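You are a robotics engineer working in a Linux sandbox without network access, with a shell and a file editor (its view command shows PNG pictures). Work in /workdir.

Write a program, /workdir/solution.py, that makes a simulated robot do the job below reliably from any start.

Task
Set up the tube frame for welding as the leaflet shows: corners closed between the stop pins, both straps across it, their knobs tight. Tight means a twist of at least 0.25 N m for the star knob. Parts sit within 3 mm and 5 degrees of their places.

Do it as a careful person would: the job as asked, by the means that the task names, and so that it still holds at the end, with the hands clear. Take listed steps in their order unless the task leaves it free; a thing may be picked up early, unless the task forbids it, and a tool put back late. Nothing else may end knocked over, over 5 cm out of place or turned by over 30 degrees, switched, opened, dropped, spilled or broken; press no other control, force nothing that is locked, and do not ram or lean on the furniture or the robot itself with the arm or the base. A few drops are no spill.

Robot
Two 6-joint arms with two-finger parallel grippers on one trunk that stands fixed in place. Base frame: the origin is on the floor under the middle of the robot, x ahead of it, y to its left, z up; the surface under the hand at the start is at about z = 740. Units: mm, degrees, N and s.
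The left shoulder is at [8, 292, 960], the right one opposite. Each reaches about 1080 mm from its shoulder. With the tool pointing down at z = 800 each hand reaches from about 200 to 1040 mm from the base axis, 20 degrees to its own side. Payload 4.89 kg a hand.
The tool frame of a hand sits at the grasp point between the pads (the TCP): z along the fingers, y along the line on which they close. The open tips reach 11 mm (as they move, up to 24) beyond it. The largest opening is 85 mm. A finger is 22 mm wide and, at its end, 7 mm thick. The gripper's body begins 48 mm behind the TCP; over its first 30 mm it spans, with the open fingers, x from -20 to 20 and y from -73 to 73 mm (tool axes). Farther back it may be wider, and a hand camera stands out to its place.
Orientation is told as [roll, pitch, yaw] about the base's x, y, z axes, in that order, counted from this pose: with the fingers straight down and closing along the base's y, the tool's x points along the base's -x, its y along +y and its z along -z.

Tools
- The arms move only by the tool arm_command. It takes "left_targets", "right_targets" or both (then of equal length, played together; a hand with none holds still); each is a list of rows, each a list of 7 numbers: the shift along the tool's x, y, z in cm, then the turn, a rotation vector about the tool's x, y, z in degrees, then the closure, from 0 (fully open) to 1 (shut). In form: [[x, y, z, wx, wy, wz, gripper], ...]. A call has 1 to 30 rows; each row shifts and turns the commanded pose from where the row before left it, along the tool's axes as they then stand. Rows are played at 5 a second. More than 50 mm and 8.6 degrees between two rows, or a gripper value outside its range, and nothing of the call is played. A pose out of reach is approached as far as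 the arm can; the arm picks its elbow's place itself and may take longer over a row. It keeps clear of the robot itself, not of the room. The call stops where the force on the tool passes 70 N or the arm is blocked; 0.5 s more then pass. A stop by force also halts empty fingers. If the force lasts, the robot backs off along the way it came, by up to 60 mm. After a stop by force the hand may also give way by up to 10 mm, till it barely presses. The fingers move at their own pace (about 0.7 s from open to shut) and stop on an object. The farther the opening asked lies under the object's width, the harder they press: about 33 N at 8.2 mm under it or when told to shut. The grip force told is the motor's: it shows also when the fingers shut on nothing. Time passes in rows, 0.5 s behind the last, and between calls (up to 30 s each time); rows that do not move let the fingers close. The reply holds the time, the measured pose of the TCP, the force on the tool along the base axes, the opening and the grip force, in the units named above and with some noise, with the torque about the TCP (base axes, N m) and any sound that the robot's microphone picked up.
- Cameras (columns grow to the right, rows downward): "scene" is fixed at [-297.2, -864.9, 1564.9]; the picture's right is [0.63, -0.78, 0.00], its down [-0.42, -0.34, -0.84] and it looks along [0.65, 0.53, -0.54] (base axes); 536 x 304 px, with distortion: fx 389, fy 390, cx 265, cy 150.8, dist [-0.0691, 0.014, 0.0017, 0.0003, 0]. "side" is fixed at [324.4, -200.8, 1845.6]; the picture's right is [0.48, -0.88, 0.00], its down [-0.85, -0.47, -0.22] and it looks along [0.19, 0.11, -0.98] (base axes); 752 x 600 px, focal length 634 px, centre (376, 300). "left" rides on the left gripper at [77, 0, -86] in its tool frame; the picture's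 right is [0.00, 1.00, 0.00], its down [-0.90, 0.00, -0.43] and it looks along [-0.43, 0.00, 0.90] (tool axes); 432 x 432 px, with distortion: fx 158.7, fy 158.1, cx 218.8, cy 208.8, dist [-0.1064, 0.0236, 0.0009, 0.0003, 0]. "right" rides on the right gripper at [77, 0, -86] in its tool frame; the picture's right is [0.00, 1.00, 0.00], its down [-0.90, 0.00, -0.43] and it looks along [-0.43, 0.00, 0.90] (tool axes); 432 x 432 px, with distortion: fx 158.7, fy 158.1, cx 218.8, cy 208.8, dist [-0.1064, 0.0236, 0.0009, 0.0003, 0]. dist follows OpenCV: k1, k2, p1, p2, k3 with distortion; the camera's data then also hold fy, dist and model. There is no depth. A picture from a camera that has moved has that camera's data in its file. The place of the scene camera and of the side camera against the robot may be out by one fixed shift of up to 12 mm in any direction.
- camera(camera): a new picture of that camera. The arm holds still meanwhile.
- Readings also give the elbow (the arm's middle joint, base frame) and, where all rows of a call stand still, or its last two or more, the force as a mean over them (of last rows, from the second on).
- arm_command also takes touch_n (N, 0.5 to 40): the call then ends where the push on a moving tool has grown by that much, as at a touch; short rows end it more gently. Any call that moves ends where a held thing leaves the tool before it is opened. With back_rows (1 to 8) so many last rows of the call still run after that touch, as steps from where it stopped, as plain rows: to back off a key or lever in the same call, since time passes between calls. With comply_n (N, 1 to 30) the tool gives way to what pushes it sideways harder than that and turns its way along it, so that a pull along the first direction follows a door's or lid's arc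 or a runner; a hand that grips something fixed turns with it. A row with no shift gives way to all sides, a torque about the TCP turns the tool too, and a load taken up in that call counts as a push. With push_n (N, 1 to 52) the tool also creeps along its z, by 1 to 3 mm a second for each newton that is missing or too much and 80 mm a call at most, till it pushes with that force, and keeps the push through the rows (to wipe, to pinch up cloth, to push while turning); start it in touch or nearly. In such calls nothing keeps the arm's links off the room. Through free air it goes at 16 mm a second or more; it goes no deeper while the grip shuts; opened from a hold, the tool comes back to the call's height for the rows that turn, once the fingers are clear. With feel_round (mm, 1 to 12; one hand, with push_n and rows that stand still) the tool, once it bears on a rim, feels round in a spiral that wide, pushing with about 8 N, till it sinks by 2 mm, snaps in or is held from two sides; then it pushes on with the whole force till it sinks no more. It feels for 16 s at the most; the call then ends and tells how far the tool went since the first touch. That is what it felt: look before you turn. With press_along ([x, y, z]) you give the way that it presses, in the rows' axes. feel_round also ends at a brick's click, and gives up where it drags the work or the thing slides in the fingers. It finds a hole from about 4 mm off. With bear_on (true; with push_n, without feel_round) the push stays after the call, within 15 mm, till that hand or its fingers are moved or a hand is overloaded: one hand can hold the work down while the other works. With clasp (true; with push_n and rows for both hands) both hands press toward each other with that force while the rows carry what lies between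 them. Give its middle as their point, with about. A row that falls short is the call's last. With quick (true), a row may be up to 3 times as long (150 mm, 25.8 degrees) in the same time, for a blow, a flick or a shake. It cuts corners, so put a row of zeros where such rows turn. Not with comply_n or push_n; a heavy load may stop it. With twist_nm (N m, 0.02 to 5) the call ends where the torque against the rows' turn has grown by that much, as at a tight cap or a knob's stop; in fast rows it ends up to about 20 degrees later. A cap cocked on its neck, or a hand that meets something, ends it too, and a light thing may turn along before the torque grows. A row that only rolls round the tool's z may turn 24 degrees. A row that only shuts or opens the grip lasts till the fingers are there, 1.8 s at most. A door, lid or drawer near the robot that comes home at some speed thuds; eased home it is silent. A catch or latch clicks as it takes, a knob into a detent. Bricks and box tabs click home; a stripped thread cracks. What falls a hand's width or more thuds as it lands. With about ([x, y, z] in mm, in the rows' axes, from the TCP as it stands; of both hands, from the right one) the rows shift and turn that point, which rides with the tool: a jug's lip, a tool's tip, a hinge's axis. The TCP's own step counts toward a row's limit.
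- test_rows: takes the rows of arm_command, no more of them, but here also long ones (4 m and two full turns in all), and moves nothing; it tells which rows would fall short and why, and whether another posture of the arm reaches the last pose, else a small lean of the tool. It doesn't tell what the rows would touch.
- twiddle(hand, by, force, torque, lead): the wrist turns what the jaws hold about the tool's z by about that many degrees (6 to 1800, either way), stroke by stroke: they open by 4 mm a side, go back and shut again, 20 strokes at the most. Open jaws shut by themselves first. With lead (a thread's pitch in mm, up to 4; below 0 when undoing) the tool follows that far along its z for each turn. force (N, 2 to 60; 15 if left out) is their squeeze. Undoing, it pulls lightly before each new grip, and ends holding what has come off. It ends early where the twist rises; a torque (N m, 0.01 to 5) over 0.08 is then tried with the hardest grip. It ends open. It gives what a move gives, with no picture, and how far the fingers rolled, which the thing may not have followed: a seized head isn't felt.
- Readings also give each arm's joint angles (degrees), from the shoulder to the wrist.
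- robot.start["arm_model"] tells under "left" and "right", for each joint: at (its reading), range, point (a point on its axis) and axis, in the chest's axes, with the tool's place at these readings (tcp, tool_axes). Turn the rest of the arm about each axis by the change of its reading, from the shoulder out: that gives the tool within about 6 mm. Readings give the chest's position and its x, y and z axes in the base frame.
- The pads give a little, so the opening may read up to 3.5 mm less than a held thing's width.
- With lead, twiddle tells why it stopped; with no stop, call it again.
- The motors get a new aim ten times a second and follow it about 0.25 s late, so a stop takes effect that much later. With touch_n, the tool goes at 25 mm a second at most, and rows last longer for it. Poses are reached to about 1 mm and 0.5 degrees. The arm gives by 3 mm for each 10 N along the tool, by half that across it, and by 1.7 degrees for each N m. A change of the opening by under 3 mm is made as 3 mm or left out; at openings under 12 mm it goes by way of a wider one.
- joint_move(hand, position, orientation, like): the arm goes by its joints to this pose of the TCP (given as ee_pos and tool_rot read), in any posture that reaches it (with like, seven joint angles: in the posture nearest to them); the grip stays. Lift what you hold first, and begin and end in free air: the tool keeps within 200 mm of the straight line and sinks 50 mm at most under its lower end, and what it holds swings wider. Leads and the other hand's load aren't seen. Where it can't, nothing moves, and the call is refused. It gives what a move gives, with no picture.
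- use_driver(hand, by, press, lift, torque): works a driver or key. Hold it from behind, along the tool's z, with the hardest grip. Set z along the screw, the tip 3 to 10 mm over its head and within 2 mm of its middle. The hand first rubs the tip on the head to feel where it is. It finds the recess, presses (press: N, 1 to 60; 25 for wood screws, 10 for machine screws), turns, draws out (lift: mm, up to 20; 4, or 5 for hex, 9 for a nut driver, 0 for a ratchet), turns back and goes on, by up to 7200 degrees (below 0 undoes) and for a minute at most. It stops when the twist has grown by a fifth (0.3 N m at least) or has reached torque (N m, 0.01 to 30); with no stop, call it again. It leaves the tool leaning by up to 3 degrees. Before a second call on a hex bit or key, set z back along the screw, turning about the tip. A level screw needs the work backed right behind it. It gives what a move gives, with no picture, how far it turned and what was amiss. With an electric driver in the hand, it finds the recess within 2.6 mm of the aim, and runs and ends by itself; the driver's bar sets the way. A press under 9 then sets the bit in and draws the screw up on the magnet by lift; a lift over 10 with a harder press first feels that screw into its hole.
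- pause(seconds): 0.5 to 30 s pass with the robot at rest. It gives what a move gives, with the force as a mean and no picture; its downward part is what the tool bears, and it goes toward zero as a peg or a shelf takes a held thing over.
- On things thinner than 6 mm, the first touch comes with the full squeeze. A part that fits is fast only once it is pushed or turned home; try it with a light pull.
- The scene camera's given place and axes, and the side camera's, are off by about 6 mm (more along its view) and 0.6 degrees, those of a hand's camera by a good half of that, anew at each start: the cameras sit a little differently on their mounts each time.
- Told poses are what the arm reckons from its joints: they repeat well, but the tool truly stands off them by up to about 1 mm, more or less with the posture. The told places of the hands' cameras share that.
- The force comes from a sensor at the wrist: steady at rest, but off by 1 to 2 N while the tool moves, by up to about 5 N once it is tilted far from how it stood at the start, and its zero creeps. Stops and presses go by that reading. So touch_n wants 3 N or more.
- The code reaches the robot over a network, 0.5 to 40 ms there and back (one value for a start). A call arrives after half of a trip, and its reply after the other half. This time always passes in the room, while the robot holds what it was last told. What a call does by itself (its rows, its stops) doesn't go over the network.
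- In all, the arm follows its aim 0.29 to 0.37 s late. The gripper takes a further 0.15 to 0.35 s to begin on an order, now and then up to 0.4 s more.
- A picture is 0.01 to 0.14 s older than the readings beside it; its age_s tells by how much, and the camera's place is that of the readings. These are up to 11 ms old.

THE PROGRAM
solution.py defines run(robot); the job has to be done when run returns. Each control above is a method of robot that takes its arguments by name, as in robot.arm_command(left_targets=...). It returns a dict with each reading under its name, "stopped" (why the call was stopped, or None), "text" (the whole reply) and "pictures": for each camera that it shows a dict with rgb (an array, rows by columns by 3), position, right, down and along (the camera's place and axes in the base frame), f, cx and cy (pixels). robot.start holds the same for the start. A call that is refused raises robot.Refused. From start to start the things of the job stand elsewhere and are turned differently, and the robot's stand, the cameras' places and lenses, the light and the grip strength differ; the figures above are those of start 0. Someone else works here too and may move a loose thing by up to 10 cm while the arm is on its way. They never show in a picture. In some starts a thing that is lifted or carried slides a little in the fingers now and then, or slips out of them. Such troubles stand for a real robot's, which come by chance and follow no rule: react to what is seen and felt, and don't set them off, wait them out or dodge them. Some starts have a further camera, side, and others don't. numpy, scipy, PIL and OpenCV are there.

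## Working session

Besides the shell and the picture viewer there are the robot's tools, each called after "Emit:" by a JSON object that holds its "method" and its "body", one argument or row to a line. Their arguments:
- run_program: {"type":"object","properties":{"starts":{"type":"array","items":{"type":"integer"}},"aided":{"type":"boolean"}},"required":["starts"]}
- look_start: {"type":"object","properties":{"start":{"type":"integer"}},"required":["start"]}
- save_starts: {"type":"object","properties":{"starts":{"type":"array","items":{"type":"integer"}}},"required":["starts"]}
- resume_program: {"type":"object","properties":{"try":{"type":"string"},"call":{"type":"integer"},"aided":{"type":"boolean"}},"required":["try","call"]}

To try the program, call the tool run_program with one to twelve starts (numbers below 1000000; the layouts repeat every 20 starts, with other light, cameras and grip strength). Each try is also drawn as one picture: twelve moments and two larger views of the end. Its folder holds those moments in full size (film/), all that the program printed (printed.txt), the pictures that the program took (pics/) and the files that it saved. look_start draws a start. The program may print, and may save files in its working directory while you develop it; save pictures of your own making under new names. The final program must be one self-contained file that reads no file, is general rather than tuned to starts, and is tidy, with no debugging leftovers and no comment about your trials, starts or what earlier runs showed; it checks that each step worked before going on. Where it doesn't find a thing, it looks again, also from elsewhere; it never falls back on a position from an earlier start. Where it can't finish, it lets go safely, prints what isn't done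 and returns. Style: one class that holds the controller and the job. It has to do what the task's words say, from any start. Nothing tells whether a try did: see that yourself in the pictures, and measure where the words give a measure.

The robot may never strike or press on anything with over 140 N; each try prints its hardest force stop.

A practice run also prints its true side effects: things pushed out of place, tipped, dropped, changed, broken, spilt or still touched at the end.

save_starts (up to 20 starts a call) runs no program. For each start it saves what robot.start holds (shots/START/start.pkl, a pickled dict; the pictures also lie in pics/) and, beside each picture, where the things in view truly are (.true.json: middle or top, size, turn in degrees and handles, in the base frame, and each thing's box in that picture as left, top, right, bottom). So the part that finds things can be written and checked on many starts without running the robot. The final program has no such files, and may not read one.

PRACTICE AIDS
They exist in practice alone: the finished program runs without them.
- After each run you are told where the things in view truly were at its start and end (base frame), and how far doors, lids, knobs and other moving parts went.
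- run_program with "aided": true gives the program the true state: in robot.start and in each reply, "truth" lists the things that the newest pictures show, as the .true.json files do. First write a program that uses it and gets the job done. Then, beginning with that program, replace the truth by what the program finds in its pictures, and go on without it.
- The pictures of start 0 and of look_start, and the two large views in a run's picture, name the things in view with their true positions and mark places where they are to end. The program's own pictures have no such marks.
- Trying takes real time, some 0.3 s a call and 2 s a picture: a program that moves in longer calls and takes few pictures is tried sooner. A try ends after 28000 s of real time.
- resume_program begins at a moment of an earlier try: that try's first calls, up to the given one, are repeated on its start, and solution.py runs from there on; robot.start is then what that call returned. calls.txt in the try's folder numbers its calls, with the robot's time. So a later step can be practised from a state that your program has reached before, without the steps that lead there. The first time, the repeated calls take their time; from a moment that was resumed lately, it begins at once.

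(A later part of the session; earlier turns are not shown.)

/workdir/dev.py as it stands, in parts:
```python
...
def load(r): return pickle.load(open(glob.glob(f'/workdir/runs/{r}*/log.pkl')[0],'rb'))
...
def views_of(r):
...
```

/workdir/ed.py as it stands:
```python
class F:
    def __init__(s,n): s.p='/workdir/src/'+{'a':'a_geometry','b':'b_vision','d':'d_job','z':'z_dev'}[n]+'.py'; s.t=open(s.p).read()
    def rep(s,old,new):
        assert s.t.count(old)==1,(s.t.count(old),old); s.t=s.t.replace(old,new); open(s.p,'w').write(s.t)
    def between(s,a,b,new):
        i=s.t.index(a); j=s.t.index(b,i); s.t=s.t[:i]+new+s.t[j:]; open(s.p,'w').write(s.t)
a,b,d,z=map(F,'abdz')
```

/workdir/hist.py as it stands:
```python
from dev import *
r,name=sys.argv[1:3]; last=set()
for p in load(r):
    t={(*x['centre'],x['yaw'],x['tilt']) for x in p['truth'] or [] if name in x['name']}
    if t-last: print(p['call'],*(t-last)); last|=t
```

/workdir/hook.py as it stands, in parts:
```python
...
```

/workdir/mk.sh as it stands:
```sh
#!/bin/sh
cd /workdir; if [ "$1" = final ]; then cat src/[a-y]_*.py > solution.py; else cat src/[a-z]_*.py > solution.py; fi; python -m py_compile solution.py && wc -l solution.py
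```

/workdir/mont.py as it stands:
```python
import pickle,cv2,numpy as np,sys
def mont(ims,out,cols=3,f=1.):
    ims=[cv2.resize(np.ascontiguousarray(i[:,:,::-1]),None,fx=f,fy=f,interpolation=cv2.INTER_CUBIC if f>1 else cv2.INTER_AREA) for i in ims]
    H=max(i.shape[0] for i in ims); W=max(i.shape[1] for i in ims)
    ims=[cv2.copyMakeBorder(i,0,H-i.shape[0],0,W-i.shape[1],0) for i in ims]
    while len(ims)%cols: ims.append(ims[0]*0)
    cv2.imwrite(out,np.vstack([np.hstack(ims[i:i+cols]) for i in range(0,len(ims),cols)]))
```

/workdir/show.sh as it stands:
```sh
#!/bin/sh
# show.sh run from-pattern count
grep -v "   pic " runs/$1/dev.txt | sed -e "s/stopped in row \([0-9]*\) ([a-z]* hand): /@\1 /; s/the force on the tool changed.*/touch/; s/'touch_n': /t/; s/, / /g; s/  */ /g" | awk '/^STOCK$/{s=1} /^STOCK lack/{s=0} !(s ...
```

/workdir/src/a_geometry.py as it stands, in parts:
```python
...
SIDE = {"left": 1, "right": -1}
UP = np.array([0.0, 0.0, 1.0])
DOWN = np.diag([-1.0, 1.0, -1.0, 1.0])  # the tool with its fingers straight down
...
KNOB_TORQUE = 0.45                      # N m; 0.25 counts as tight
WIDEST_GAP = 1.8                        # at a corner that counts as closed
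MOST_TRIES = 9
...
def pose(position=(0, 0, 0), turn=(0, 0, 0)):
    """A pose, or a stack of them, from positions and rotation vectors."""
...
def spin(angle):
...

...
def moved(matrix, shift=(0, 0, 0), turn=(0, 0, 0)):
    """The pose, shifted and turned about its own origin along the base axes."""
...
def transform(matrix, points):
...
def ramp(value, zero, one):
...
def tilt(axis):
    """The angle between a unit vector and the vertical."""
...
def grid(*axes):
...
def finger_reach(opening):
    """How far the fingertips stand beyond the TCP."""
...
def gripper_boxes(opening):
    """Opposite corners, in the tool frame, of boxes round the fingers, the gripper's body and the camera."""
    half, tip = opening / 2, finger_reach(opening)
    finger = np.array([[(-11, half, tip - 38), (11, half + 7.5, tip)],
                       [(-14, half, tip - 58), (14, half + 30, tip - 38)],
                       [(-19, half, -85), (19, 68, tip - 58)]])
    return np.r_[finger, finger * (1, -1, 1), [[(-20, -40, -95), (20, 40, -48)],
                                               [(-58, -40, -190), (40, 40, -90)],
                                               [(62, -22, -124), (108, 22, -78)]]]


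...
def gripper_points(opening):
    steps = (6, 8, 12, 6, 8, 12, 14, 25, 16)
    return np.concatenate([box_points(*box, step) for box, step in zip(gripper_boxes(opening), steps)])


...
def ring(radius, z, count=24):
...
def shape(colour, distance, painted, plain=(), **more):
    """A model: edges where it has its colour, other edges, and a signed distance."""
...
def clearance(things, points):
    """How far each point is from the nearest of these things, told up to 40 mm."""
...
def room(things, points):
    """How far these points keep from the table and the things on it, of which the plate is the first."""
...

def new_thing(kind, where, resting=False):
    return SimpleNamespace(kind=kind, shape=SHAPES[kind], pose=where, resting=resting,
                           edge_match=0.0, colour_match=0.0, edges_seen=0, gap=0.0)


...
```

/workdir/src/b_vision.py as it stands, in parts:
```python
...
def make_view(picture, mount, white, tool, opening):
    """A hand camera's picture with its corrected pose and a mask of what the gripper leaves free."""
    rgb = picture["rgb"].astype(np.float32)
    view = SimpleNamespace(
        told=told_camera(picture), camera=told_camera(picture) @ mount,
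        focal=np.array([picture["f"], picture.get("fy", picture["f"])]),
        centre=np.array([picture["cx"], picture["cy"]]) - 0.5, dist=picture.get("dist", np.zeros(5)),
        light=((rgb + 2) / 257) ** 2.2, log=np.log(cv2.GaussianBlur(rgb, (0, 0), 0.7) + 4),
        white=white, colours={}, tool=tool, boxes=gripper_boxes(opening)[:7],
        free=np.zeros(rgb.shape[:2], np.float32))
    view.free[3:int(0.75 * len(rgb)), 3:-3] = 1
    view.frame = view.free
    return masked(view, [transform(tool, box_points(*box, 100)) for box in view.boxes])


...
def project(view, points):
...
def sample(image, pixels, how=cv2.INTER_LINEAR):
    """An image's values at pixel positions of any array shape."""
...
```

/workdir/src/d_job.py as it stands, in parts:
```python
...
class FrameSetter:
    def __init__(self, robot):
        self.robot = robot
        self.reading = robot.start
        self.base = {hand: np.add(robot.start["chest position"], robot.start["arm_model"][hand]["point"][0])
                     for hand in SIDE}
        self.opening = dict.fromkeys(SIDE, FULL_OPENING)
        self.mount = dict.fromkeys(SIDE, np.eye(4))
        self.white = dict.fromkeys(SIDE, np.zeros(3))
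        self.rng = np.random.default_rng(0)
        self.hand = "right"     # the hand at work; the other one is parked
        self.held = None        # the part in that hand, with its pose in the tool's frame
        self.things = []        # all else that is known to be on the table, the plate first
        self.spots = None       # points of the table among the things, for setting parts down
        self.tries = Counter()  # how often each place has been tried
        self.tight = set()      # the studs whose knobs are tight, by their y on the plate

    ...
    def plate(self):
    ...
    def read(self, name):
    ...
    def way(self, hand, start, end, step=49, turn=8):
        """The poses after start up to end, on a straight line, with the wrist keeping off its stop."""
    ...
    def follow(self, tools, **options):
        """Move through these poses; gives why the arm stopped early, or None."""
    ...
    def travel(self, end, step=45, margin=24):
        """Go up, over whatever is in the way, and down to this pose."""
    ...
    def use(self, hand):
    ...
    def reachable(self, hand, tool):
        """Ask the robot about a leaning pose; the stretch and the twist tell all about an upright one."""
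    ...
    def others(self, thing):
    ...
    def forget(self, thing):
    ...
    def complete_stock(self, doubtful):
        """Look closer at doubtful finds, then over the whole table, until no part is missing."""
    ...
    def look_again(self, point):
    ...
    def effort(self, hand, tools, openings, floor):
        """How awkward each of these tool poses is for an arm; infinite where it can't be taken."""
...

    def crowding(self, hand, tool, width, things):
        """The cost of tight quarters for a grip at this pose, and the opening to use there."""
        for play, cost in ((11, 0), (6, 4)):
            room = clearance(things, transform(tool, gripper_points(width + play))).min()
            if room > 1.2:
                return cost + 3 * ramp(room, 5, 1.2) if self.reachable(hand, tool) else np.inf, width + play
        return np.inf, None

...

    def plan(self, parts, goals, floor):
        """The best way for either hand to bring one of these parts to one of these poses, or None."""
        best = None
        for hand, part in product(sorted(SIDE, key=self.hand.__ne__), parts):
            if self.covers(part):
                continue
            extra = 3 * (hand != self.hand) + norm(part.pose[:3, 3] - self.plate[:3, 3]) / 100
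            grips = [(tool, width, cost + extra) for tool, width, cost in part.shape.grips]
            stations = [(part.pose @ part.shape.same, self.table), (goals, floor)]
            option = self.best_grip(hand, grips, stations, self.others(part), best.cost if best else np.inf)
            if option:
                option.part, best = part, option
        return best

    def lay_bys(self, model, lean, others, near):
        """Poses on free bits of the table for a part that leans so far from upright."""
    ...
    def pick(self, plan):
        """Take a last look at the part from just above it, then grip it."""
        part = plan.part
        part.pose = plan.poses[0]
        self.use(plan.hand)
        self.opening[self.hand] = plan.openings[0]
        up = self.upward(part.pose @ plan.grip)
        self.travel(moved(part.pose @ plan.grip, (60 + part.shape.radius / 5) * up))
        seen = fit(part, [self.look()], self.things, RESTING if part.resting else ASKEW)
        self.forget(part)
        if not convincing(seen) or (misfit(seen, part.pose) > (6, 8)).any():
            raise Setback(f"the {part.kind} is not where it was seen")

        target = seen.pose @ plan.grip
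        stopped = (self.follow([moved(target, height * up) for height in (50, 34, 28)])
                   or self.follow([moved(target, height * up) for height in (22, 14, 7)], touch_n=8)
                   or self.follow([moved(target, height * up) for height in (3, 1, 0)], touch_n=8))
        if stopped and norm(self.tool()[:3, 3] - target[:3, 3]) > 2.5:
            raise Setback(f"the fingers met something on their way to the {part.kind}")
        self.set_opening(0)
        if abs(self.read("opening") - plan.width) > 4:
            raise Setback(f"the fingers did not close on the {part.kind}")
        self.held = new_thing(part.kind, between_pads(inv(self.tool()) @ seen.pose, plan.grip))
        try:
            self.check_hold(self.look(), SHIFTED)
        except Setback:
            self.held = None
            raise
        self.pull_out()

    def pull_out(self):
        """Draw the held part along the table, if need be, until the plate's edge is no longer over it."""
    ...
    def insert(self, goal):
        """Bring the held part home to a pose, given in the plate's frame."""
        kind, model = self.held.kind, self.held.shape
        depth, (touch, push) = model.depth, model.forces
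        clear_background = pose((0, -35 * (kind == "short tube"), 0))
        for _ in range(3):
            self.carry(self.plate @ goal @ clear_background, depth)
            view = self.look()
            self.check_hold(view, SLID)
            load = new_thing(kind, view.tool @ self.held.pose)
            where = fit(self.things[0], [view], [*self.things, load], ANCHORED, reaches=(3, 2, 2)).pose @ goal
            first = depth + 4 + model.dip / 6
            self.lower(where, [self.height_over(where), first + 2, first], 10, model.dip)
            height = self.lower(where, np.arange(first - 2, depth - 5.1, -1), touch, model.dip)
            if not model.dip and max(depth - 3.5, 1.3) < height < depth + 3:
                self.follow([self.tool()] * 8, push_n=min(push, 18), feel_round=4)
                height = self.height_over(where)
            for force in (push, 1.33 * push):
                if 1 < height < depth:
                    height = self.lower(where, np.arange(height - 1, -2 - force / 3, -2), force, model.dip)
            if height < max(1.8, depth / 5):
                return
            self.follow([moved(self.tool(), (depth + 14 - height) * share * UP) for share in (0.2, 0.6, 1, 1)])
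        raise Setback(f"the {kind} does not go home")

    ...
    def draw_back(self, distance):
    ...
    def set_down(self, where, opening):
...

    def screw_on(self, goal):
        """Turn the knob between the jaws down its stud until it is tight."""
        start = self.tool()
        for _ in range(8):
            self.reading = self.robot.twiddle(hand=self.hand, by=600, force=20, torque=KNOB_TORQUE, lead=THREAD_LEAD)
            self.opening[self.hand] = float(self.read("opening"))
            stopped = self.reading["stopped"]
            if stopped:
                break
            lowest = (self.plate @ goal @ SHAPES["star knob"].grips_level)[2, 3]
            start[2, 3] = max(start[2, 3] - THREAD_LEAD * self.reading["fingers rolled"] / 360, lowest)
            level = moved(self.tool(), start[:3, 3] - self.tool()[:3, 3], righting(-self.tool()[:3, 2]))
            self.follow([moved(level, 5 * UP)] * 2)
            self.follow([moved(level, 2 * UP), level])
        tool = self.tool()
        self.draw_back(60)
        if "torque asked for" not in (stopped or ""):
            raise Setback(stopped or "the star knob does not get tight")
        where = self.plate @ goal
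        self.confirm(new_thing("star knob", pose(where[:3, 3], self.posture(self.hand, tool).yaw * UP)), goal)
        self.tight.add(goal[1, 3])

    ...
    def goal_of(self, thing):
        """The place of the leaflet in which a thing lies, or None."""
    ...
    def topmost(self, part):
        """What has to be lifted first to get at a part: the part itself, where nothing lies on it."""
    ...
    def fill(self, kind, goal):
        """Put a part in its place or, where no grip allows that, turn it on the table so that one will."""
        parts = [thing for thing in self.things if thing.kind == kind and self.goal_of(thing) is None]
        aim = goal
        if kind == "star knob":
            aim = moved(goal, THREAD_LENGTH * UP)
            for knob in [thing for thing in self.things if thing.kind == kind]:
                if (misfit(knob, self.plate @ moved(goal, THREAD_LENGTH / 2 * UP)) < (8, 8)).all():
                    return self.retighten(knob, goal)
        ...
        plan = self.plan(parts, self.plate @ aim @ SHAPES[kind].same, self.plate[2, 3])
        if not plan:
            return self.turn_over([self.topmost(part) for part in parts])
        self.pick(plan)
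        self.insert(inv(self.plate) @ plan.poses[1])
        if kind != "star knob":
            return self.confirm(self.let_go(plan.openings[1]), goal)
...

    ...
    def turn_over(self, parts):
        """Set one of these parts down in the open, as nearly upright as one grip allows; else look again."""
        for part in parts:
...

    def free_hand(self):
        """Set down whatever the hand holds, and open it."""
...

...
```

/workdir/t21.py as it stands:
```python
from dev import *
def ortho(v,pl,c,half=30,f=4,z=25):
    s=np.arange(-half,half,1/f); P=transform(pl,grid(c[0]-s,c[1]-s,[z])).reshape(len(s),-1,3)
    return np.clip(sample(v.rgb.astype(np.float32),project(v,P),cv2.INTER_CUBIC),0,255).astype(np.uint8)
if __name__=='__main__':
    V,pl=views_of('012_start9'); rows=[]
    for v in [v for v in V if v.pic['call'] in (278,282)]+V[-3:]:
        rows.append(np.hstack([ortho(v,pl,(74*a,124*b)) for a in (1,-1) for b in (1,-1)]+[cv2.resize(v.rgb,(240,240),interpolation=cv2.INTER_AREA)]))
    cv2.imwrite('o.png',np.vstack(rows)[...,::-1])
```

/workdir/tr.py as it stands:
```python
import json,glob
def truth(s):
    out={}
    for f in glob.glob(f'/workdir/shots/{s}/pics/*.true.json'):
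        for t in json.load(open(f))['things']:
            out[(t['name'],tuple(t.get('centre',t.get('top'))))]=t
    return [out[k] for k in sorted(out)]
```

```bash
cd /workdir && ./show.sh 016_start8 "after call 295" 300 | grep -E "touch|fit long"| cut -c1-130; cat > t24.py <<'E'
from dev import *
ims=[]
for r,cs in (('016_start8',(297,320)),('016_start14',(389,404,415))):
    L=load(r)
    ims+=[p['rgb'] for p in L if p['call'] in cs]
ims.append(ims[0]*0)
cv2.imwrite('o.png',np.vstack([np.hstack(ims[:3]),np.hstack(ims[3:6])])[...,::-1])
E
python t24.py; python - <<'E'
import pickle
M=pickle.load(open('/workdir/runs/016_start8/moves.pkl','rb'))
for m in M:
    if m[0]==299: print(m[2],m[-1]['text'])
E
```

```text
 fit long tube [672.77 213.51 752.4 ] yaw 3.7 tilt 0.0 R e0.97 c0.94 n40 | err [ 0.77 -0.49 0.4 ] yaw 4.0 tilt 0
 c 299 t423 r {t8} [673.0 213.8 788.1] [-0.3 0.1 3.8] F [0.3 -0.7 0.8] T [0.08 0.1 0.0] op 35.7 @3 touch
 fit long tube [738.91 278.41 752.44] yaw 3.0 tilt 0.0 R e1.00 c0.95 n40 | err [0.91 0.41 0.44] yaw 3.0 tilt 0
 c 311 t450 l {t8} [739.2 278.3 788.4] [-0.2 0.3 2.8] F [-0.7 -0.7 2.2] T [-0.03 -0.11 0.0] op 35.7 @3 touch
 fit long tube [672.78 213.68 752.41] yaw 3.8 tilt 0.0 R e1.00 c0.95 n40 | err [ 0.78 -0.32 0.41] yaw 4.0 tilt 0
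 c 322 t465 l {t8} [672.7 213.3 789.2] [-0.3 0.2 3.5] F [-0.8 -0.4 0.2] T [0.04 -0.09 0.02] op 36.1 @3 touch
 fit long tube [672.5 213.34 752.4 ] yaw 3.8 tilt 0.0 R e1.00 c0.94 n40 | err [ 0.5 -0.66 0.4 ] yaw 4.0 tilt 0
 c 333 t480 l {t8} [672.3 213.3 789.2] [-0.2 0.1 3.6] F [-1.3 0.0 1.8] T [0.0 -0.13 -0.01] op 36.1 @3 touch
 fit long tube [672.65 213.45 752.4 ] yaw 3.8 tilt 0.0 R e1.00 c0.94 n40 | err [ 0.65 -0.55 0.4 ] yaw 4.0 tilt 0
 c 344 t501 l {t8} [673.0 213.9 789.2] [-0.3 0.1 3.6] F [-1.3 0.0 1.3] T [-0.02 -0.08 -0.01] op 36.5 @3 touch
 fit long tube [672.7 213.49 752.4 ] yaw 3.8 tilt 0.0 R e1.00 c0.94 n40 | err [ 0.7 -0.51 0.4 ] yaw 4.0 tilt 0
 c 355 t521 l {t8} [672.5 213.8 789.1] [-0.2 0.1 3.7] F [-1.2 -0.2 0.8] T [0.02 -0.15 0.02] op 36.5 @3 touch
 fit long tube [672.62 213.39 752.4 ] yaw 3.8 tilt 0.0 R e1.00 c0.94 n40 | err [ 0.62 -0.61 0.4 ] yaw 4.0 tilt 0
 c 366 t541 l {t8} [672.9 212.8 789.5] [0.0 -0.2 3.8] F [-0.2 0.2 0.9] T [-0.06 -0.05 0.01] op 36.5 @3 touch
 fit long tube [672.57 213.44 752.4 ] yaw 3.8 tilt 0.0 R e1.00 c0.94 n40 | err [ 0.57 -0.56 0.4 ] yaw 4.0 tilt 0
 c 377 t561 l {t8} [673.6 213.9 789.0] [-0.2 0.1 3.8] F [-1.4 0.0 0.6] T [-0.05 -0.22 -0.01] op 36.9 @3 touch
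 fit long tube [672.73 213.51 752.4 ] yaw 3.8 tilt 0.0 R e1.00 c0.94 n40 | err [ 0.73 -0.49 0.4 ] yaw 4.0 tilt 0
 c 388 t577 l {t8} [672.5 214.1 789.1] [-0.2 0.3 3.9] F [-1.1 0.3 1.2] T [-0.05 -0.07 -0.01] op 36.1 @3 touch
{'right_targets': [[0.02145590110814055, 0.019828923713461677, 0.5562387342892408, 0.29973892776631605, 0.01938135074575457, 0.1236457847553622, 0.5764705882352941], [-0.00027512994881817576, -1.3828253230485644e-06, 0.7999999526876878, -2.4265712234330197e-20, -1.5530051236986641e-18, 1.9199157037091099e-16, 0.5764705882352941], [-0.00024073870520169294, -1.2099721573122224e-06, 0.6999999586017338, -2.4265712234330197e-20, -1.5530051236986641e-18, 1.9199157037091099e-16, 0.5764705882352941]], 'touch_n': 8} time_s: 422.9
left_ee_pos: [499.0, 558.8, 1030.9]
left_tool_rot: [0.0, 0.2, 0.2]
left_contact_force: [-0.5, 0.1, 0.1]
left_wrist_torque: [-0.01, -0.04, -0.01]
left_opening: 36.1
left_finger_force: 0.0
left_joint angles: [-34.4, -4.8, 0.0, 111.1, 106.2, 90.1, -34.3]
left_elbow: [34.7, 394.1, 1383.9]
right_ee_pos: [673.0, 213.8, 788.1]
right_tool_rot: [-0.3, 0.1, 3.8]
right_contact_force: [0.3, -0.7, 0.8]
right_wrist_torque: [0.08, 0.1, 0.0]
right_opening: 35.7
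right_finger_force: 0.1
right_joint angles: [37.3, 67.3, 0.0, 36.5, 103.6, 90.2, 33.5]
right_elbow: [368.0, -176.9, 1124.0]
right joints allow a turn about the tool's z of: [140.0, -200.0]
chest position: [-0.2, -0.1, 960.2]
chest axes: [[1.0, 0.0, 0.0], [0.0, 1.0, 0.0], [0.0, 0.0, 1.0]]
stopped in row 3 (right hand): the force on the tool changed by as much as was asked; the commanded pose now lies on the row's line, as far along as the tool got
```

View /workdir/o.png

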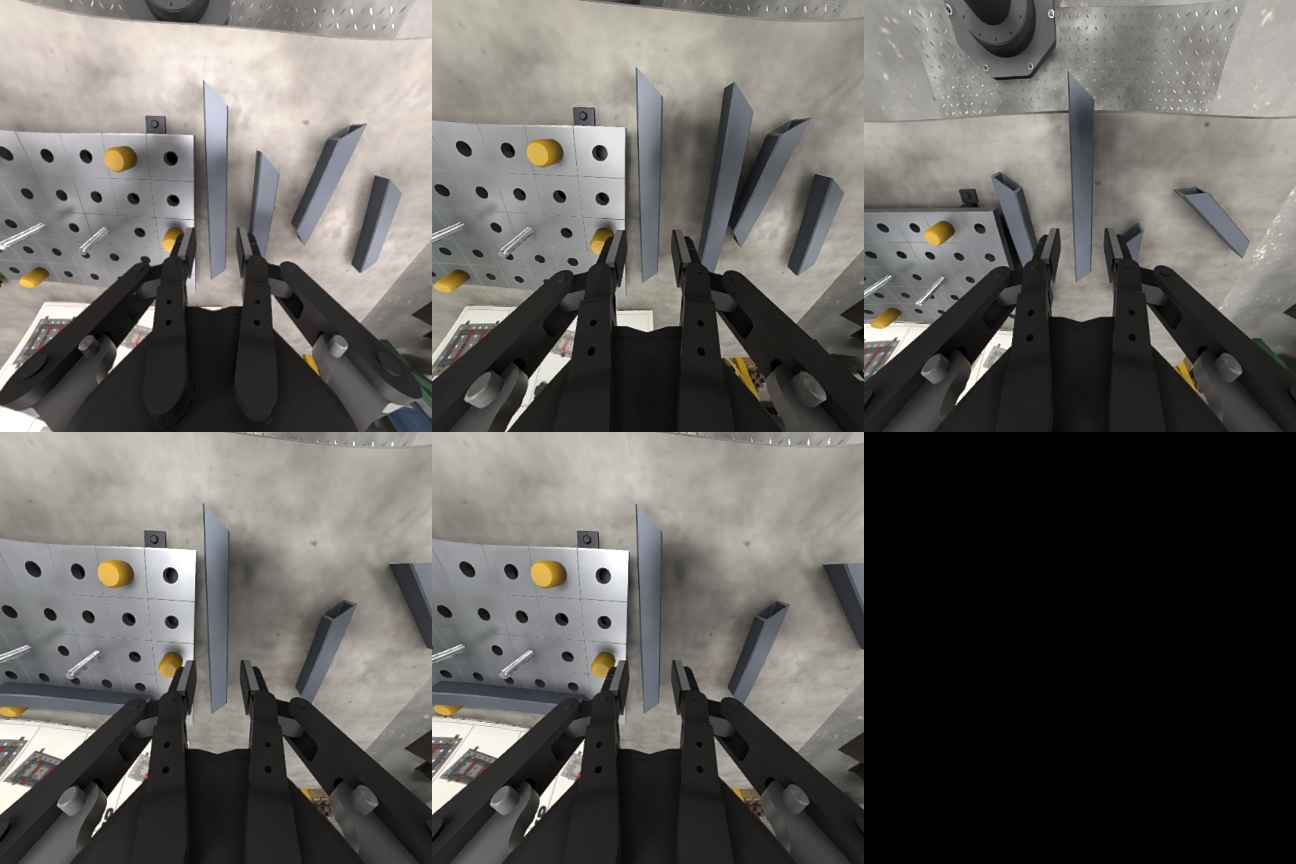

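```bash
cd /workdir && cat > t24.py <<'E'
from dev import *
V,pl=views_of('016_start14'); ims=[]
for v in (V[2],V[9],[v for v in V if v.pic['call']==415][0]):
    op=v.pic['read'][v.pic['cam']+'_opening']; tip=finger_reach(op); f=6
    c=project(v,transform(v.tool,np.array([[0,op/2+12,tip-25.]])))[0].astype(int); o=c-(40,50)
    im=cv2.resize((255*(v.rgb[o[1]:o[1]+120,o[0]:o[0]+85]/255)**.55).astype(np.uint8),None,fx=f,fy=f,interpolation=cv2.INTER_CUBIC)
    for t,col in ((0,(0,255,0)),(7.5,(255,0,0)),(13,(0,120,255))):
      for x in (11,-11):
        for u in project(v,transform(v.tool,grid([x],[op/2+t],tip-np.arange(0,41,5)))): cv2.circle(im,((u-o+.5)*f).astype(int).tolist(),2 if x>0 else 1,col,-1)
    ims.append(im)
cv2.imwrite('o.png',np.hstack(ims)[...,::-1])
from t21 import ortho
s=np.arange(168,184,1.); print(sample(v.light,project(v,transform(pl,grid([-60,-40,-20],s,[0])))).mean(1).reshape(3,-1))
E
python t24.py
```

```text
[[0.53 0.53 0.53 0.54 0.54 0.56 0.54 0.36 0.05 0.04 0.05 0.06 0.07 0.09 0.1  0.11]
 [0.59 0.6  0.6  0.61 0.61 0.62 0.58 0.34 0.13 0.04 0.05 0.06 0.07 0.08 0.09 0.1 ]
 [0.56 0.59 0.62 0.64 0.65 0.66 0.59 0.37 0.1  0.05 0.07 0.09 0.09 0.1  0.1  0.11]]
```

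View /workdir/o.png

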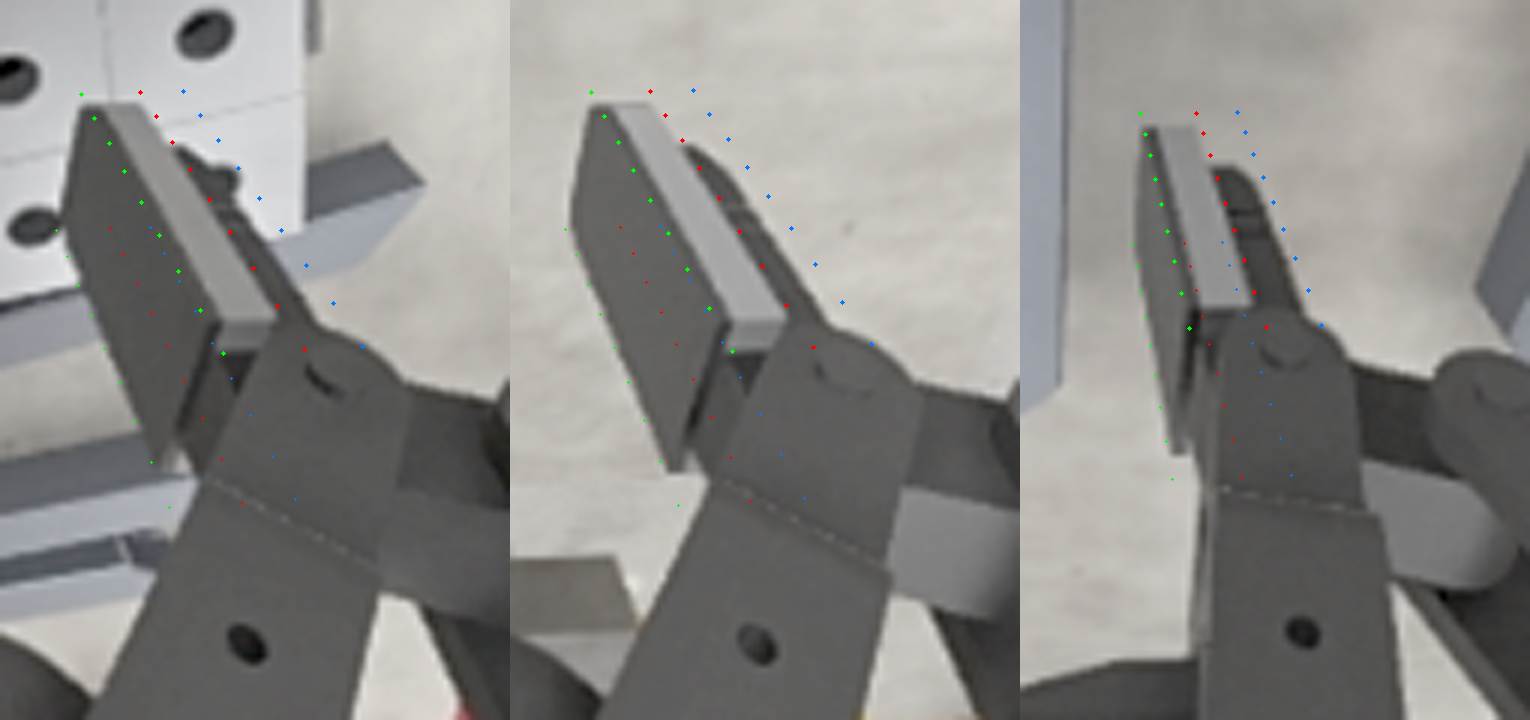

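```bash
cd /workdir && python hist.py 016_start10 pin | tail -n +2; ./show.sh 016_start10 "DROP" 62 | grep -v "op 8[45]"| cut -c1-140;  echo; ./show.sh 016_start14 "after call 174" 400 | grep -m24 -E "SEARCH|lacking" | cut -c1-140
```

```text
59 (635.0, -283.0, 766.0, -91.0, 0)
66 (758.0, -49.0, 792.0, -82.0, 0)
80 (726.0, -115.0, 785.0, -26.0, 90)
DROP
 c 61 t128 r [758.6 -48.7 864.0] [0.1 0.0 23.3] F [-0.1 0.2 0.3] T [-0.03 -0.02 0.01] op 36.9 
 c 62 t130 r [758.6 -48.7 864.0] [0.1 0.0 23.3] F [0.0 0.2 0.4] T [-0.03 -0.01 0.01] op 0.0 
SETBACK the stop pin was dropped for a test
RECOVER after call 62
 c 63 t131 r [758.6 -48.7 864.0] [0.1 0.0 23.3] F [-0.2 0.1 0.3] T [-0.01 -0.03 0.01] op 9.9 
 c 64 t132 r [758.6 -48.5 903.7] [0.1 0.0 23.3] F [-0.1 0.2 -0.2] T [-0.03 0.0 0.0] op 9.9 
STOCK
 SEARCH stop pin [759.02 -48.87 792.55] yaw -42.5 tilt 0.0 R e0.92 c0.96 n191 | err [1.02 0.13 0.55] yaw -82.0 tilt 0
STOCK lacking [] gaps []
FILL stop pin [100. 100.] after call 70 cpu 48
PLAN 0.0s ('right' 4.1 array([ 0. 0. 26.94]) [(0.0 33.0) (0.0 30.0)] [36 36])
 c 71 t145 r [759.5 -49.0 884.3] [0.3 -0.1 32.5] F [-0.4 -0.2 0.8] T [0.03 -0.04 0.01] op 36.0 
 fit stop pin [759.23 -48.64 792.55] yaw 32.5 tilt 0.0 R e0.86 c0.99 n64 | err [1.23 0.36 0.55] yaw -82.0 tilt 0
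 c 73 t146 r [759.4 -49.0 847.7] [0.3 -0.1 32.4] F [-0.5 0.1 0.5] T [-0.02 -0.06 0.02] op 36.0 
 c 74 t148 r {t8} [759.4 -48.6 827.0] [-0.2 0.0 32.4] F [-0.2 0.2 0.5] T [-0.02 -0.04 0.02] op 36.0 
 c 75 t149 r {t8} [759.3 -48.6 819.8] [-0.2 0.0 32.4] F [0.1 0.3 0.7] T [-0.05 0.03 0.01] op 36.0 
 c 76 t150 r [759.3 -48.6 819.8] [-0.2 0.0 32.9] F [-0.1 0.0 0.1] T [0.0 -0.01 0.0] op 0.0 
SETBACK the fingers did not close on the stop pin
RECOVER after call 76
 c 77 t152 r [759.3 -48.6 819.8] [-0.2 0.0 32.9] F [-0.2 -0.1 -0.1] T [0.01 -0.02 0.01] op 9.9 
 c 78 t153 r [758.9 -48.7 859.1] [-0.2 0.0 32.9] F [-0.8 0.2 -0.6] T [-0.04 -0.11 0.01] op 9.9 
STOCK
 SEARCH stop pin [ 727.06 -114.47 784.53] yaw 154.2 tilt 90.0 R e0.91 c0.91 n188 | err [ 1.06 0.53 -0.47] yaw -26.0 tilt 90
STOCK lacking [] gaps []
FILL stop pin [100. 100.] after call 84 cpu 50
PLAN 0.5s None
PLAN 1.0s None
PLAN 4.2s None
STOCK
STOCK lacking [] gaps []
FILL stop pin [100. 100.] after call 90 cpu 59
PLAN 0.7s None
PLAN 1.2s None
PLAN 4.8s None
STOCK
STOCK lacking [] gaps []
FILL stop pin [100. 100.] after call 96 cpu 68
PLAN 0.7s None
PLAN 1.0s None
PLAN 3.8s None
STOCK
STOCK lacking [] gaps []
FILL stop pin [100. 100.] after call 102 cpu 76
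PLAN 0.7s None
PLAN 1.2s None
PLAN 4.3s None

STOCK lacking [] gaps []
 SEARCH long tube [735.28 305.56 752.27] yaw 6.8 tilt 90.0 R e0.96 c0.67 n113 | err [-0.72 0.56 0.27] yaw 7.0 tilt 90
STOCK lacking [] gaps []
 SEARCH long tube [585.46 345.43 752.26] yaw -0.1 tilt 0.0 R e0.94 c0.76 n121 | err [-0.54 0.43 0.26] yaw 0.0 tilt 0
STOCK lacking [] gaps []
 SEARCH long tube [681.64 263.82 752.26] yaw 5.3 tilt 0.0 R e0.96 c0.69 n118 | err [-0.36 -0.18 0.26] yaw 5.0 tilt 0
STOCK lacking [] gaps []
 SEARCH long tube [681.62 263.81 752.26] yaw 5.2 tilt 0.0 R e0.93 c0.69 n119 | err [-0.38 -0.19 0.26] yaw 5.0 tilt 0
STOCK lacking [] gaps []
 SEARCH long tube [681.55 263.78 752.26] yaw 5.3 tilt 0.0 R e0.97 c0.68 n119 | err [-0.45 -0.22 0.26] yaw 5.0 tilt 0
STOCK lacking [] gaps []
 SEARCH long tube [681.65 263.91 752.26] yaw -174.8 tilt 180.0 R e0.96 c0.69 n119 | err [-0.35 -0.09 0.26] yaw 5.0 tilt 0
STOCK lacking [] gaps []
 SEARCH long tube [681.57 263.85 752.26] yaw -174.7 tilt 180.0 R e0.92 c0.69 n119 | err [-0.43 -0.15 0.26] yaw 5.0 tilt 0
STOCK lacking [] gaps []
 SEARCH long tube [681.61 263.82 752.26] yaw 5.3 tilt 0.0 R e0.96 c0.68 n118 | err [-0.39 -0.18 0.26] yaw 5.0 tilt 0
STOCK lacking [] gaps []
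 SEARCH long tube [681.55 263.82 752.26] yaw 5.3 tilt 0.0 R e0.93 c0.69 n119 | err [-0.45 -0.18 0.26] yaw 5.0 tilt 0
STOCK lacking [] gaps []
 SEARCH long tube [681.62 263.79 752.26] yaw 5.3 tilt 0.0 R e0.93 c0.69 n118 | err [-0.38 -0.21 0.26] yaw 5.0 tilt 0
STOCK lacking [] gaps []
 SEARCH long tube [681.47 263.9 752.26] yaw -174.7 tilt 180.0 R e0.98 c0.67 n119 | err [-0.53 -0.1 0.26] yaw 5.0 tilt 0
STOCK lacking [] gaps []
```

```bash
cd /workdir && cat runs/016_*/dev.txt | grep "   test" | sed 's/[0-9.]\+/N/g' | sort | uniq -c | sort -rn | head -5; ./show.sh 016_start14 "after call 174" 400 | grep -A3 -m2 "FILL long"| cut -c1-170;  ./show.sh 016_start14 "after call 174" 400 | grep -m3 "PLAN"; ./show.sh 016_start15 "after call 117" 100 | grep -vE "test|op 8[45]" | head -30 | cut -c1-150
```

```text
    406    test every row is in reach
      4    test right hand would fall short: row N (row N: the arm would meet the robot's body; short by N mm and N degrees; no clear posture reaches the last pos
FILL long tube [74.3 0. ] after call 352 cpu 60
PLAN 0.0s ('left' 6.7 array([ 0. 0. 14.94]) [(0.0 1.0) (0.0 90.0)] [36 36])
 c 353 t369 l [728.0 367.1 854.6] [0.1 0.1 0.4] F [-0.2 0.0 -0.3] T [0.0 -0.04 -0.02] op 36.0 
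 fit long tube [725.62 367.41 752.26] yaw 0.9 tilt 0.0 R e0.92 c0.94 n40 | err [-0.38 0.41 0.26] yaw 1.0 tilt 0
--
FILL long tube [74.3 0. ] after call 368 cpu 67
PLAN 1.1s None
PLAN 1.2s None
PLAN 0.1s None
PLAN 0.6s ('right' 24.4 array([-15.52 0. 23.52]) [(45.0 5.0) (45.0 -0.0)] [36 36])
PLAN 0.0s ('left' 6.7 array([ 0. 0. 14.94]) [(0.0 1.0) (0.0 90.0)] [36 36])
PLAN 1.1s None
FILL stop pin [ 0. 150.] after call 117 cpu 69
PLAN 0.4s ('right' 26.0 array([-22.47 0. 20.97]) [(30.0 186.0) (60.0 135.0)] [36 36])
 c 169 t227 r [636.9 16.9 882.9] [3.5 -29.1 178.3] F [-0.3 -1.5 -0.2] T [0.17 -0.03 -0.02] op 36.1 
 c 170 t228 r [641.9 37.7 872.1] [0.0 -30.0 -174.4] F [-0.1 -0.4 0.0] T [0.06 0.0 0.07] op 36.1 
 fit stop pin [620.78 35.26 784.68] yaw 7.9 tilt 90.0 R e0.94 c1.00 n64 | err [ 0.78 0.26 -0.32] yaw -84.0 tilt 90
 c 172 t230 r [642.0 37.6 834.8] [0.0 -30.0 -174.5] F [-0.3 -1.1 -0.1] T [0.15 -0.01 0.02] op 36.1 
 c 173 t231 r {t8} [641.1 37.4 814.9] [0.0 -29.9 -174.5] F [-0.6 -0.2 0.6] T [0.04 -0.11 0.08] op 36.1 
 c 174 t232 r {t8} [642.1 37.4 806.7] [0.0 -29.9 -174.5] F [-0.1 -1.0 0.3] T [0.14 -0.03 0.01] op 36.1 
 c 175 t234 r [642.1 37.2 806.7] [0.0 -29.9 -174.5] F [-0.1 -1.2 0.3] T [0.11 -0.03 0.03] op 24.9 
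 fit stop pin [620.65 35.07 784.76] yaw -27.2 tilt 90.0 e0.81 c0.85 n64 | err [0.65 1.07 0.76] yaw -85.0 tilt 90
 fit stop pin [620.63 35.06 784.78] yaw -35.1 tilt 90.0 e0.81 c0.85 n64 | err [0.63 1.06 0.78] yaw -85.0 tilt 90
HOLD stop pin guess err [0.79 1.15 0.68] yaw -85.0 tilt 90 tilt 90.0 => chosen err [0.65 1.07 0.76] tilt 90.0
 c 177 t239 r [698.8 126.0 825.0] [0.5 59.8 135.6] F [1.6 1.5 -1.7] T [-0.08 0.0 -0.31] op 24.9 
 fit stop pin [714.03 110.79 802.82] yaw -44.8 tilt 0.4 e0.76 c0.83 n64 | err [-0.97 0.79 0.82] yaw -118.0 tilt 0
 fit stop pin [713.99 110.89 803.34] yaw -44.8 tilt 0.8 e0.78 c0.83 n64 | err [-1.01 0.89 1.34] yaw -118.0 tilt 0
HOLD stop pin guess err [-0.84 0.5 1.33] yaw -118.0 tilt 0 tilt 0.4 => chosen err [-0.97 0.79 0.82] tilt 0.4
 fit plate [715.18 -39.28 771.18] yaw 0.1 tilt 0.0 e1.00 c0.00 n333
 c 179 t240 r {t10} [699.5 125.8 817.9] [-0.2 60.1 134.9] F [1.2 0.4 -1.0] T [0.07 0.03 -0.17] op 24.9 
 c 180 t243 r {t4} [699.1 125.8 811.7] [-0.1 60.0 135.0] F [1.5 0.7 -3.6] T [0.03 -0.01 -0.19] op 24.9 @8 touch
 c 181 t252 r {'push_n': 18 'feel_round': 4} [755.2 71.3 797.6] [0.6 57.1 135.6] F [-0.6 3.5 6.7] T [-0.04 -0.04 -0.21] op 24.4 {'the right tool went 
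 c 182 t253 r [756.7 69.3 796.6] [1.0 57.2 135.9] F [0.7 -0.4 2.8] T [-0.1 -0.04 -0.24] op 24.4 
 c 183 t254 r [756.6 69.2 796.5] [1.0 57.2 135.9] F [1.2 1.0 -0.4] T [-0.06 -0.01 -0.22] op 36.1 
 c 184 t256 r [756.5 69.0 858.4] [1.1 57.1 136.0] F [1.1 0.8 -1.3] T [-0.1 -0.11 -0.2] op 36.1 
 fit stop pin [769.05 57.22 776.67] yaw -44.9 tilt 0.0 R e0.61 c0.99 n56 | err [ 7.05 -5.78 -6.33] yaw -134.0 tilt 85
SETBACK the stop pin is not seen in its place
RECOVER after call 185
 c 186 t257 r [756.6 68.9 898.3] [1.0 57.1 136.0] F [1.1 1.1 -1.0] T [-0.11 -0.08 -0.25] op 36.1 
 c 187 t264 r [498.9 -559.9 1028.4] [0.4 0.1 -0.2] F [0.0 0.2 0.1] T [-0.01 0.0 -0.01] op 36.1 
STOCK
 SEARCH stop pin [762.54 62.85 784.66] yaw -134.3 tilt 90.0 R e0.81 c0.93 n171 | err [ 0.54 -0.15 1.66] yaw -134.0 tilt 85
```

```bash
cd /workdir && cat > e.py <<'E'
from ed import *
a.rep('''(11, half + 7.5, tip)],
''','''(11, half + 7.5, tip)],
                       [(-8, half + 7.5, tip - 38), (8, half + 13.5, tip - 5.5)],
''')
a.rep('steps = (6, 8, 12, 6, 8, 12, 14, 25, 16)','steps = (6, 7, 8, 12) * 2 + (14, 25, 16)')
b.rep('gripper_boxes(opening)[:7]','gripper_boxes(opening)[:-2]')
d.between('    def crowding(','    def plan(','''    @staticmethod
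    def crowding(tool, width, things):
        """The cost of tight quarters for a grip at this pose, and the opening to use there."""
        for play, cost in ((11, 0), (6, 4)):
            least = clearance(things, transform(tool, gripper_points(width + play))).min()
            if least > 0.8:
                return cost + 3 * ramp(least, 5, 0.8), width + play
        return np.inf, None

    def best_grip(self, hand, grips, stations, things, limit=np.inf):
        """The cheapest grip that serves each station, given as (the part's possible poses, the floor's height)."""
        tools, widths, grip_cost = (np.array(column) for column in zip(*grips))
        costs = [self.effort(hand, poses[None] @ tools[:, None], widths + 5, floor) for poses, floor in stations]
        openings = {}
        for _ in range(1200):
            total = grip_cost + sum(cost.min(1, initial=np.inf) for cost in costs)
            best = total.argmin()
            if not total[best] < limit:
                break
            choices = [(k, cost[best].argmin()) for k, cost in enumerate(costs)]
            poses = [stations[k][0][i] for k, i in choices]
            if unchecked := [(k, i) for k, i in choices if (k, best, i) not in openings]:
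                k, i = unchecked[0]
                extra, openings[k, best, i] = self.crowding(poses[k] @ tools[best], widths[best], things)
                costs[k][best, i] += extra
            elif beyond := [(k, i) for k, i in choices if not self.reachable(hand, poses[k] @ tools[best])]:
                k, i = beyond[0]
                costs[k][best, i] = np.inf
            else:
                return SimpleNamespace(hand=hand, grip=tools[best], width=widths[best], cost=total[best],
                                       poses=poses, openings=[openings[k, best, i] for k, i in choices])
        return None

''')
d.rep('''self.follow([self.tool()] * 8, push_n=min(push, 18), feel_round=4)''','''down = -self.tool()[2, :3]
                self.follow([self.tool()] * 8, push_n=min(push, 18), feel_round=4, press_along=down.tolist())''')
d.rep('''        if stopped and norm(self.tool()[:3, 3] - target[:3, 3]) > 2.5:
''','''        self.snags += 1
        if stopped and norm(self.tool()[:3, 3] - target[:3, 3]) > 2.5:
''')
d.rep('''        self.pull_out()
''','''        self.pull_out()
        self.snags = 0
''')
d.rep('''        self.tight = set() ''','''        self.snags = 0          # how many grips in a row have come to nothing
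        self.tight = set() ''')
d.rep('''    def screw_on(self, goal):''','''    def drag(self, part):
        """Slide a part to where it has more room, with the shut fingers on its top; False if there is no way."""
        skin = transform(part.pose, part.shape.skin)
        top = np.r_[skin[skin[:, 2] > skin[:, 2].max() - 2, :2].mean(0), skin[:, 2].max()]
        shift = roomier(skin, self.others(part))
        presses = [(spin(yaw) @ pose(finger_reach(0) * UP) @ DOWN, 0, 0) for yaw in range(0, 360, 15)]
        stations = [(pose([top + share * shift]), self.table) for share in (0, 0.5, 1)]
        plans = [self.best_grip(hand, presses, stations, self.others(part)) for hand in SIDE]
        if not shift.any() or not any(plans):
            return False
        plan = min(filter(None, plans), key=lambda plan: plan.cost + 3 * (plan.hand != self.hand))
        self.use(plan.hand)
        self.opening[self.hand], self.snags = 0, 0
        tool = plan.poses[0] @ plan.grip
        self.travel(moved(tool, 30 * UP))
        self.forget(part)
        if self.follow([moved(tool, height * UP) for height in (15, 6, *range(4, -7, -2))], touch_n=5):
            shares = np.r_[np.zeros(5), np.linspace(0, 1, 20)]
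            self.follow(moved(self.tool(), shares[:, None] * shift), push_n=DRAG_FORCE)
        self.draw_back(40)
        self.look_again(top + shift)
        return True

    def screw_on(self, goal):''')
a.rep('''def new_thing(''','''def roomier(skin, things):
    """The level shift, along a free way and on the same support, that leaves the most room round these points."""
    outline = np.c_[skin[::3, :2], np.full(len(skin[::3]), skin[:, 2].max())]
    foot = np.r_[skin[:, :2].mean(0), skin[:, 2].min()] + ring(10, 0, 6)
    options = [(np.inf, np.zeros(3))]
    for direction in ring(1, 0):
        for shift in np.arange(8, 61, 4)[:, None] * direction:
            if clearance(things, skin + shift + 2 * UP).min() < -1 or room(things, foot + shift) > room(things, foot) + 1:
                break
            options.append((np.exp(-clearance(things, outline + shift) / 10).mean() + norm(shift) / 4000, shift))
    return min(options, key=lambda option: option[0])[1]


def new_thing(''')
a.rep('''WIDEST_GAP =''','''DRAG_FORCE = 15.0                       # N, on a part that is slid with the fingertips
WIDEST_GAP =''')
d.rep('''        if not plan:
            return self.turn_over([self.topmost(part) for part in parts])
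''','''        if not plan:
            return self.turn_over([self.topmost(part) for part in parts])
        if self.snags >= 2 and self.drag(plan.part):
            return None
''')
d.between('''        """Set one of these parts down''','    def free_hand','''        """Set one of these parts down in the open, as nearly upright as one grip allows; else drag it, or look again."""
        loose = [part for part in parts if part.kind != "star knob" or self.goal_of(part) is None]
        for part in loose if self.snags < 2 else ():
            slant = tilt((part.pose @ part.shape.same)[:, :3, 2]).min()
            near = (part.pose[:3, 3] + self.plate[:3, 3]) / 2
            for lean in [lean for lean in part.shape.leans if lean <= slant + 8]:
                plan = self.plan([part], self.lay_bys(part.shape, lean, self.others(part), near), self.table)
                if plan:
                    self.pick(plan)
                    self.set_down(plan.poses[1], plan.openings[1])
                    self.look_again(plan.poses[1][:3, 3])
                    return
        self.snags = 0
        if not any(self.drag(part) for part in loose):
            for part in parts:
                self.look_again(part.pose[:3, 3])
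            self.complete_stock([])

''')
E
python e.py; ./mk.sh; echo "016_start14 402" > resume.txt; cat >> hook.py <<'E'
    fills = 0
    def fill(s, *a):
        s.fills += 1
        if s.resumed and s.fills > int(open('/workdir/fills.txt').read()): raise SystemError('enough')
        return super().fill(*a)
E
echo 3 > fills.txt
```

```text
1579 solution.py
```

Emit:
{"method": "resume_program", "body": {
  "try": "016_start14",
  "call": 402,
  "aided": true
}}

```text
start 14: the program ran to its end; ended at 540 s after 53 calls; force stops 0; side effects: none; picture: runs/017_start14/film.png
truly, at the start (base frame, mm): stop pin middle [575.0, -182.0, 766.0], turned -90.0 degrees; stop pin middle [575.0, -240.0, 766.0], turned -90.0 degrees; stop pin middle [575.0, -298.0, 766.0], turned -90.0 degrees; stop pin middle [635.0, -182.0, 766.0], turned -90.0 degrees; stop pin middle [635.0, -240.0, 766.0], turned -90.0 degrees; stop pin middle [635.0, -298.0, 766.0], turned -90.0 degrees; long mitered tube middle [682.0, 263.0, 752.0], turned 5.0 degrees; short mitered tube middle [711.0, 413.0, 752.0], turned 179.0 degrees; long mitered tube middle [726.0, 367.0, 752.0], turned 1.0 degrees; short mitered tube middle [619.0, 544.0, 752.0], turned 51.0 degrees; clamp strap middle [701.0, -232.0, 745.0], turned -99.0 degrees; clamp strap middle [764.0, -225.0, 745.0], turned -92.0 degrees; star knob middle [844.0, -153.0, 751.0], turned -74.0 degrees; star knob middle [886.0, -255.0, 751.0], turned 8.0 degrees
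truly, at the end (base frame, mm): stop pin middle [715.0, 210.0, 776.0], turned -58.0 degrees; stop pin middle [615.0, -40.0, 776.0], turned -101.0 degrees; stop pin middle [815.0, -40.0, 776.0], turned -61.0 degrees; stop pin middle [815.0, 160.0, 776.0], turned -76.0 degrees; stop pin middle [615.0, 160.0, 776.0], turned -76.0 degrees; stop pin middle [715.0, -90.0, 776.0], turned -73.0 degrees; long mitered tube middle [640.0, 59.0, 784.0], turned -90.0 degrees; short mitered tube middle [715.0, -64.0, 784.0], turned 0.0 degrees; long mitered tube middle [790.0, 61.0, 784.0], turned 90.0 degrees; short mitered tube middle [714.0, 184.0, 784.0], turned -180.0 degrees; clamp strap middle [701.0, -232.0, 745.0], turned -99.0 degrees; clamp strap middle [764.0, -225.0, 745.0], turned -92.0 degrees; star knob middle [844.0, -153.0, 751.0], turned -74.0 degrees; star knob middle [886.0, -255.0, 751.0], turned 8.0 degrees; leaflet middle [1018.0, 7.0, 873.0], turned -93.0 degrees
Traceback (most recent call last):
  File "solution.py", line 1576, in run
    try: job.run()
         ~~~~~~~^^
  File "solution.py", line 1483, in run
    self.work()
    ~~~~~~~~~^^
  File "solution.py", line 1473, in work
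    self.fill(kind, goal)
    ~~~~~~~~~^^^^^^^^^^^^
  File "<string>", line 18, in fill
SystemError: enough
```

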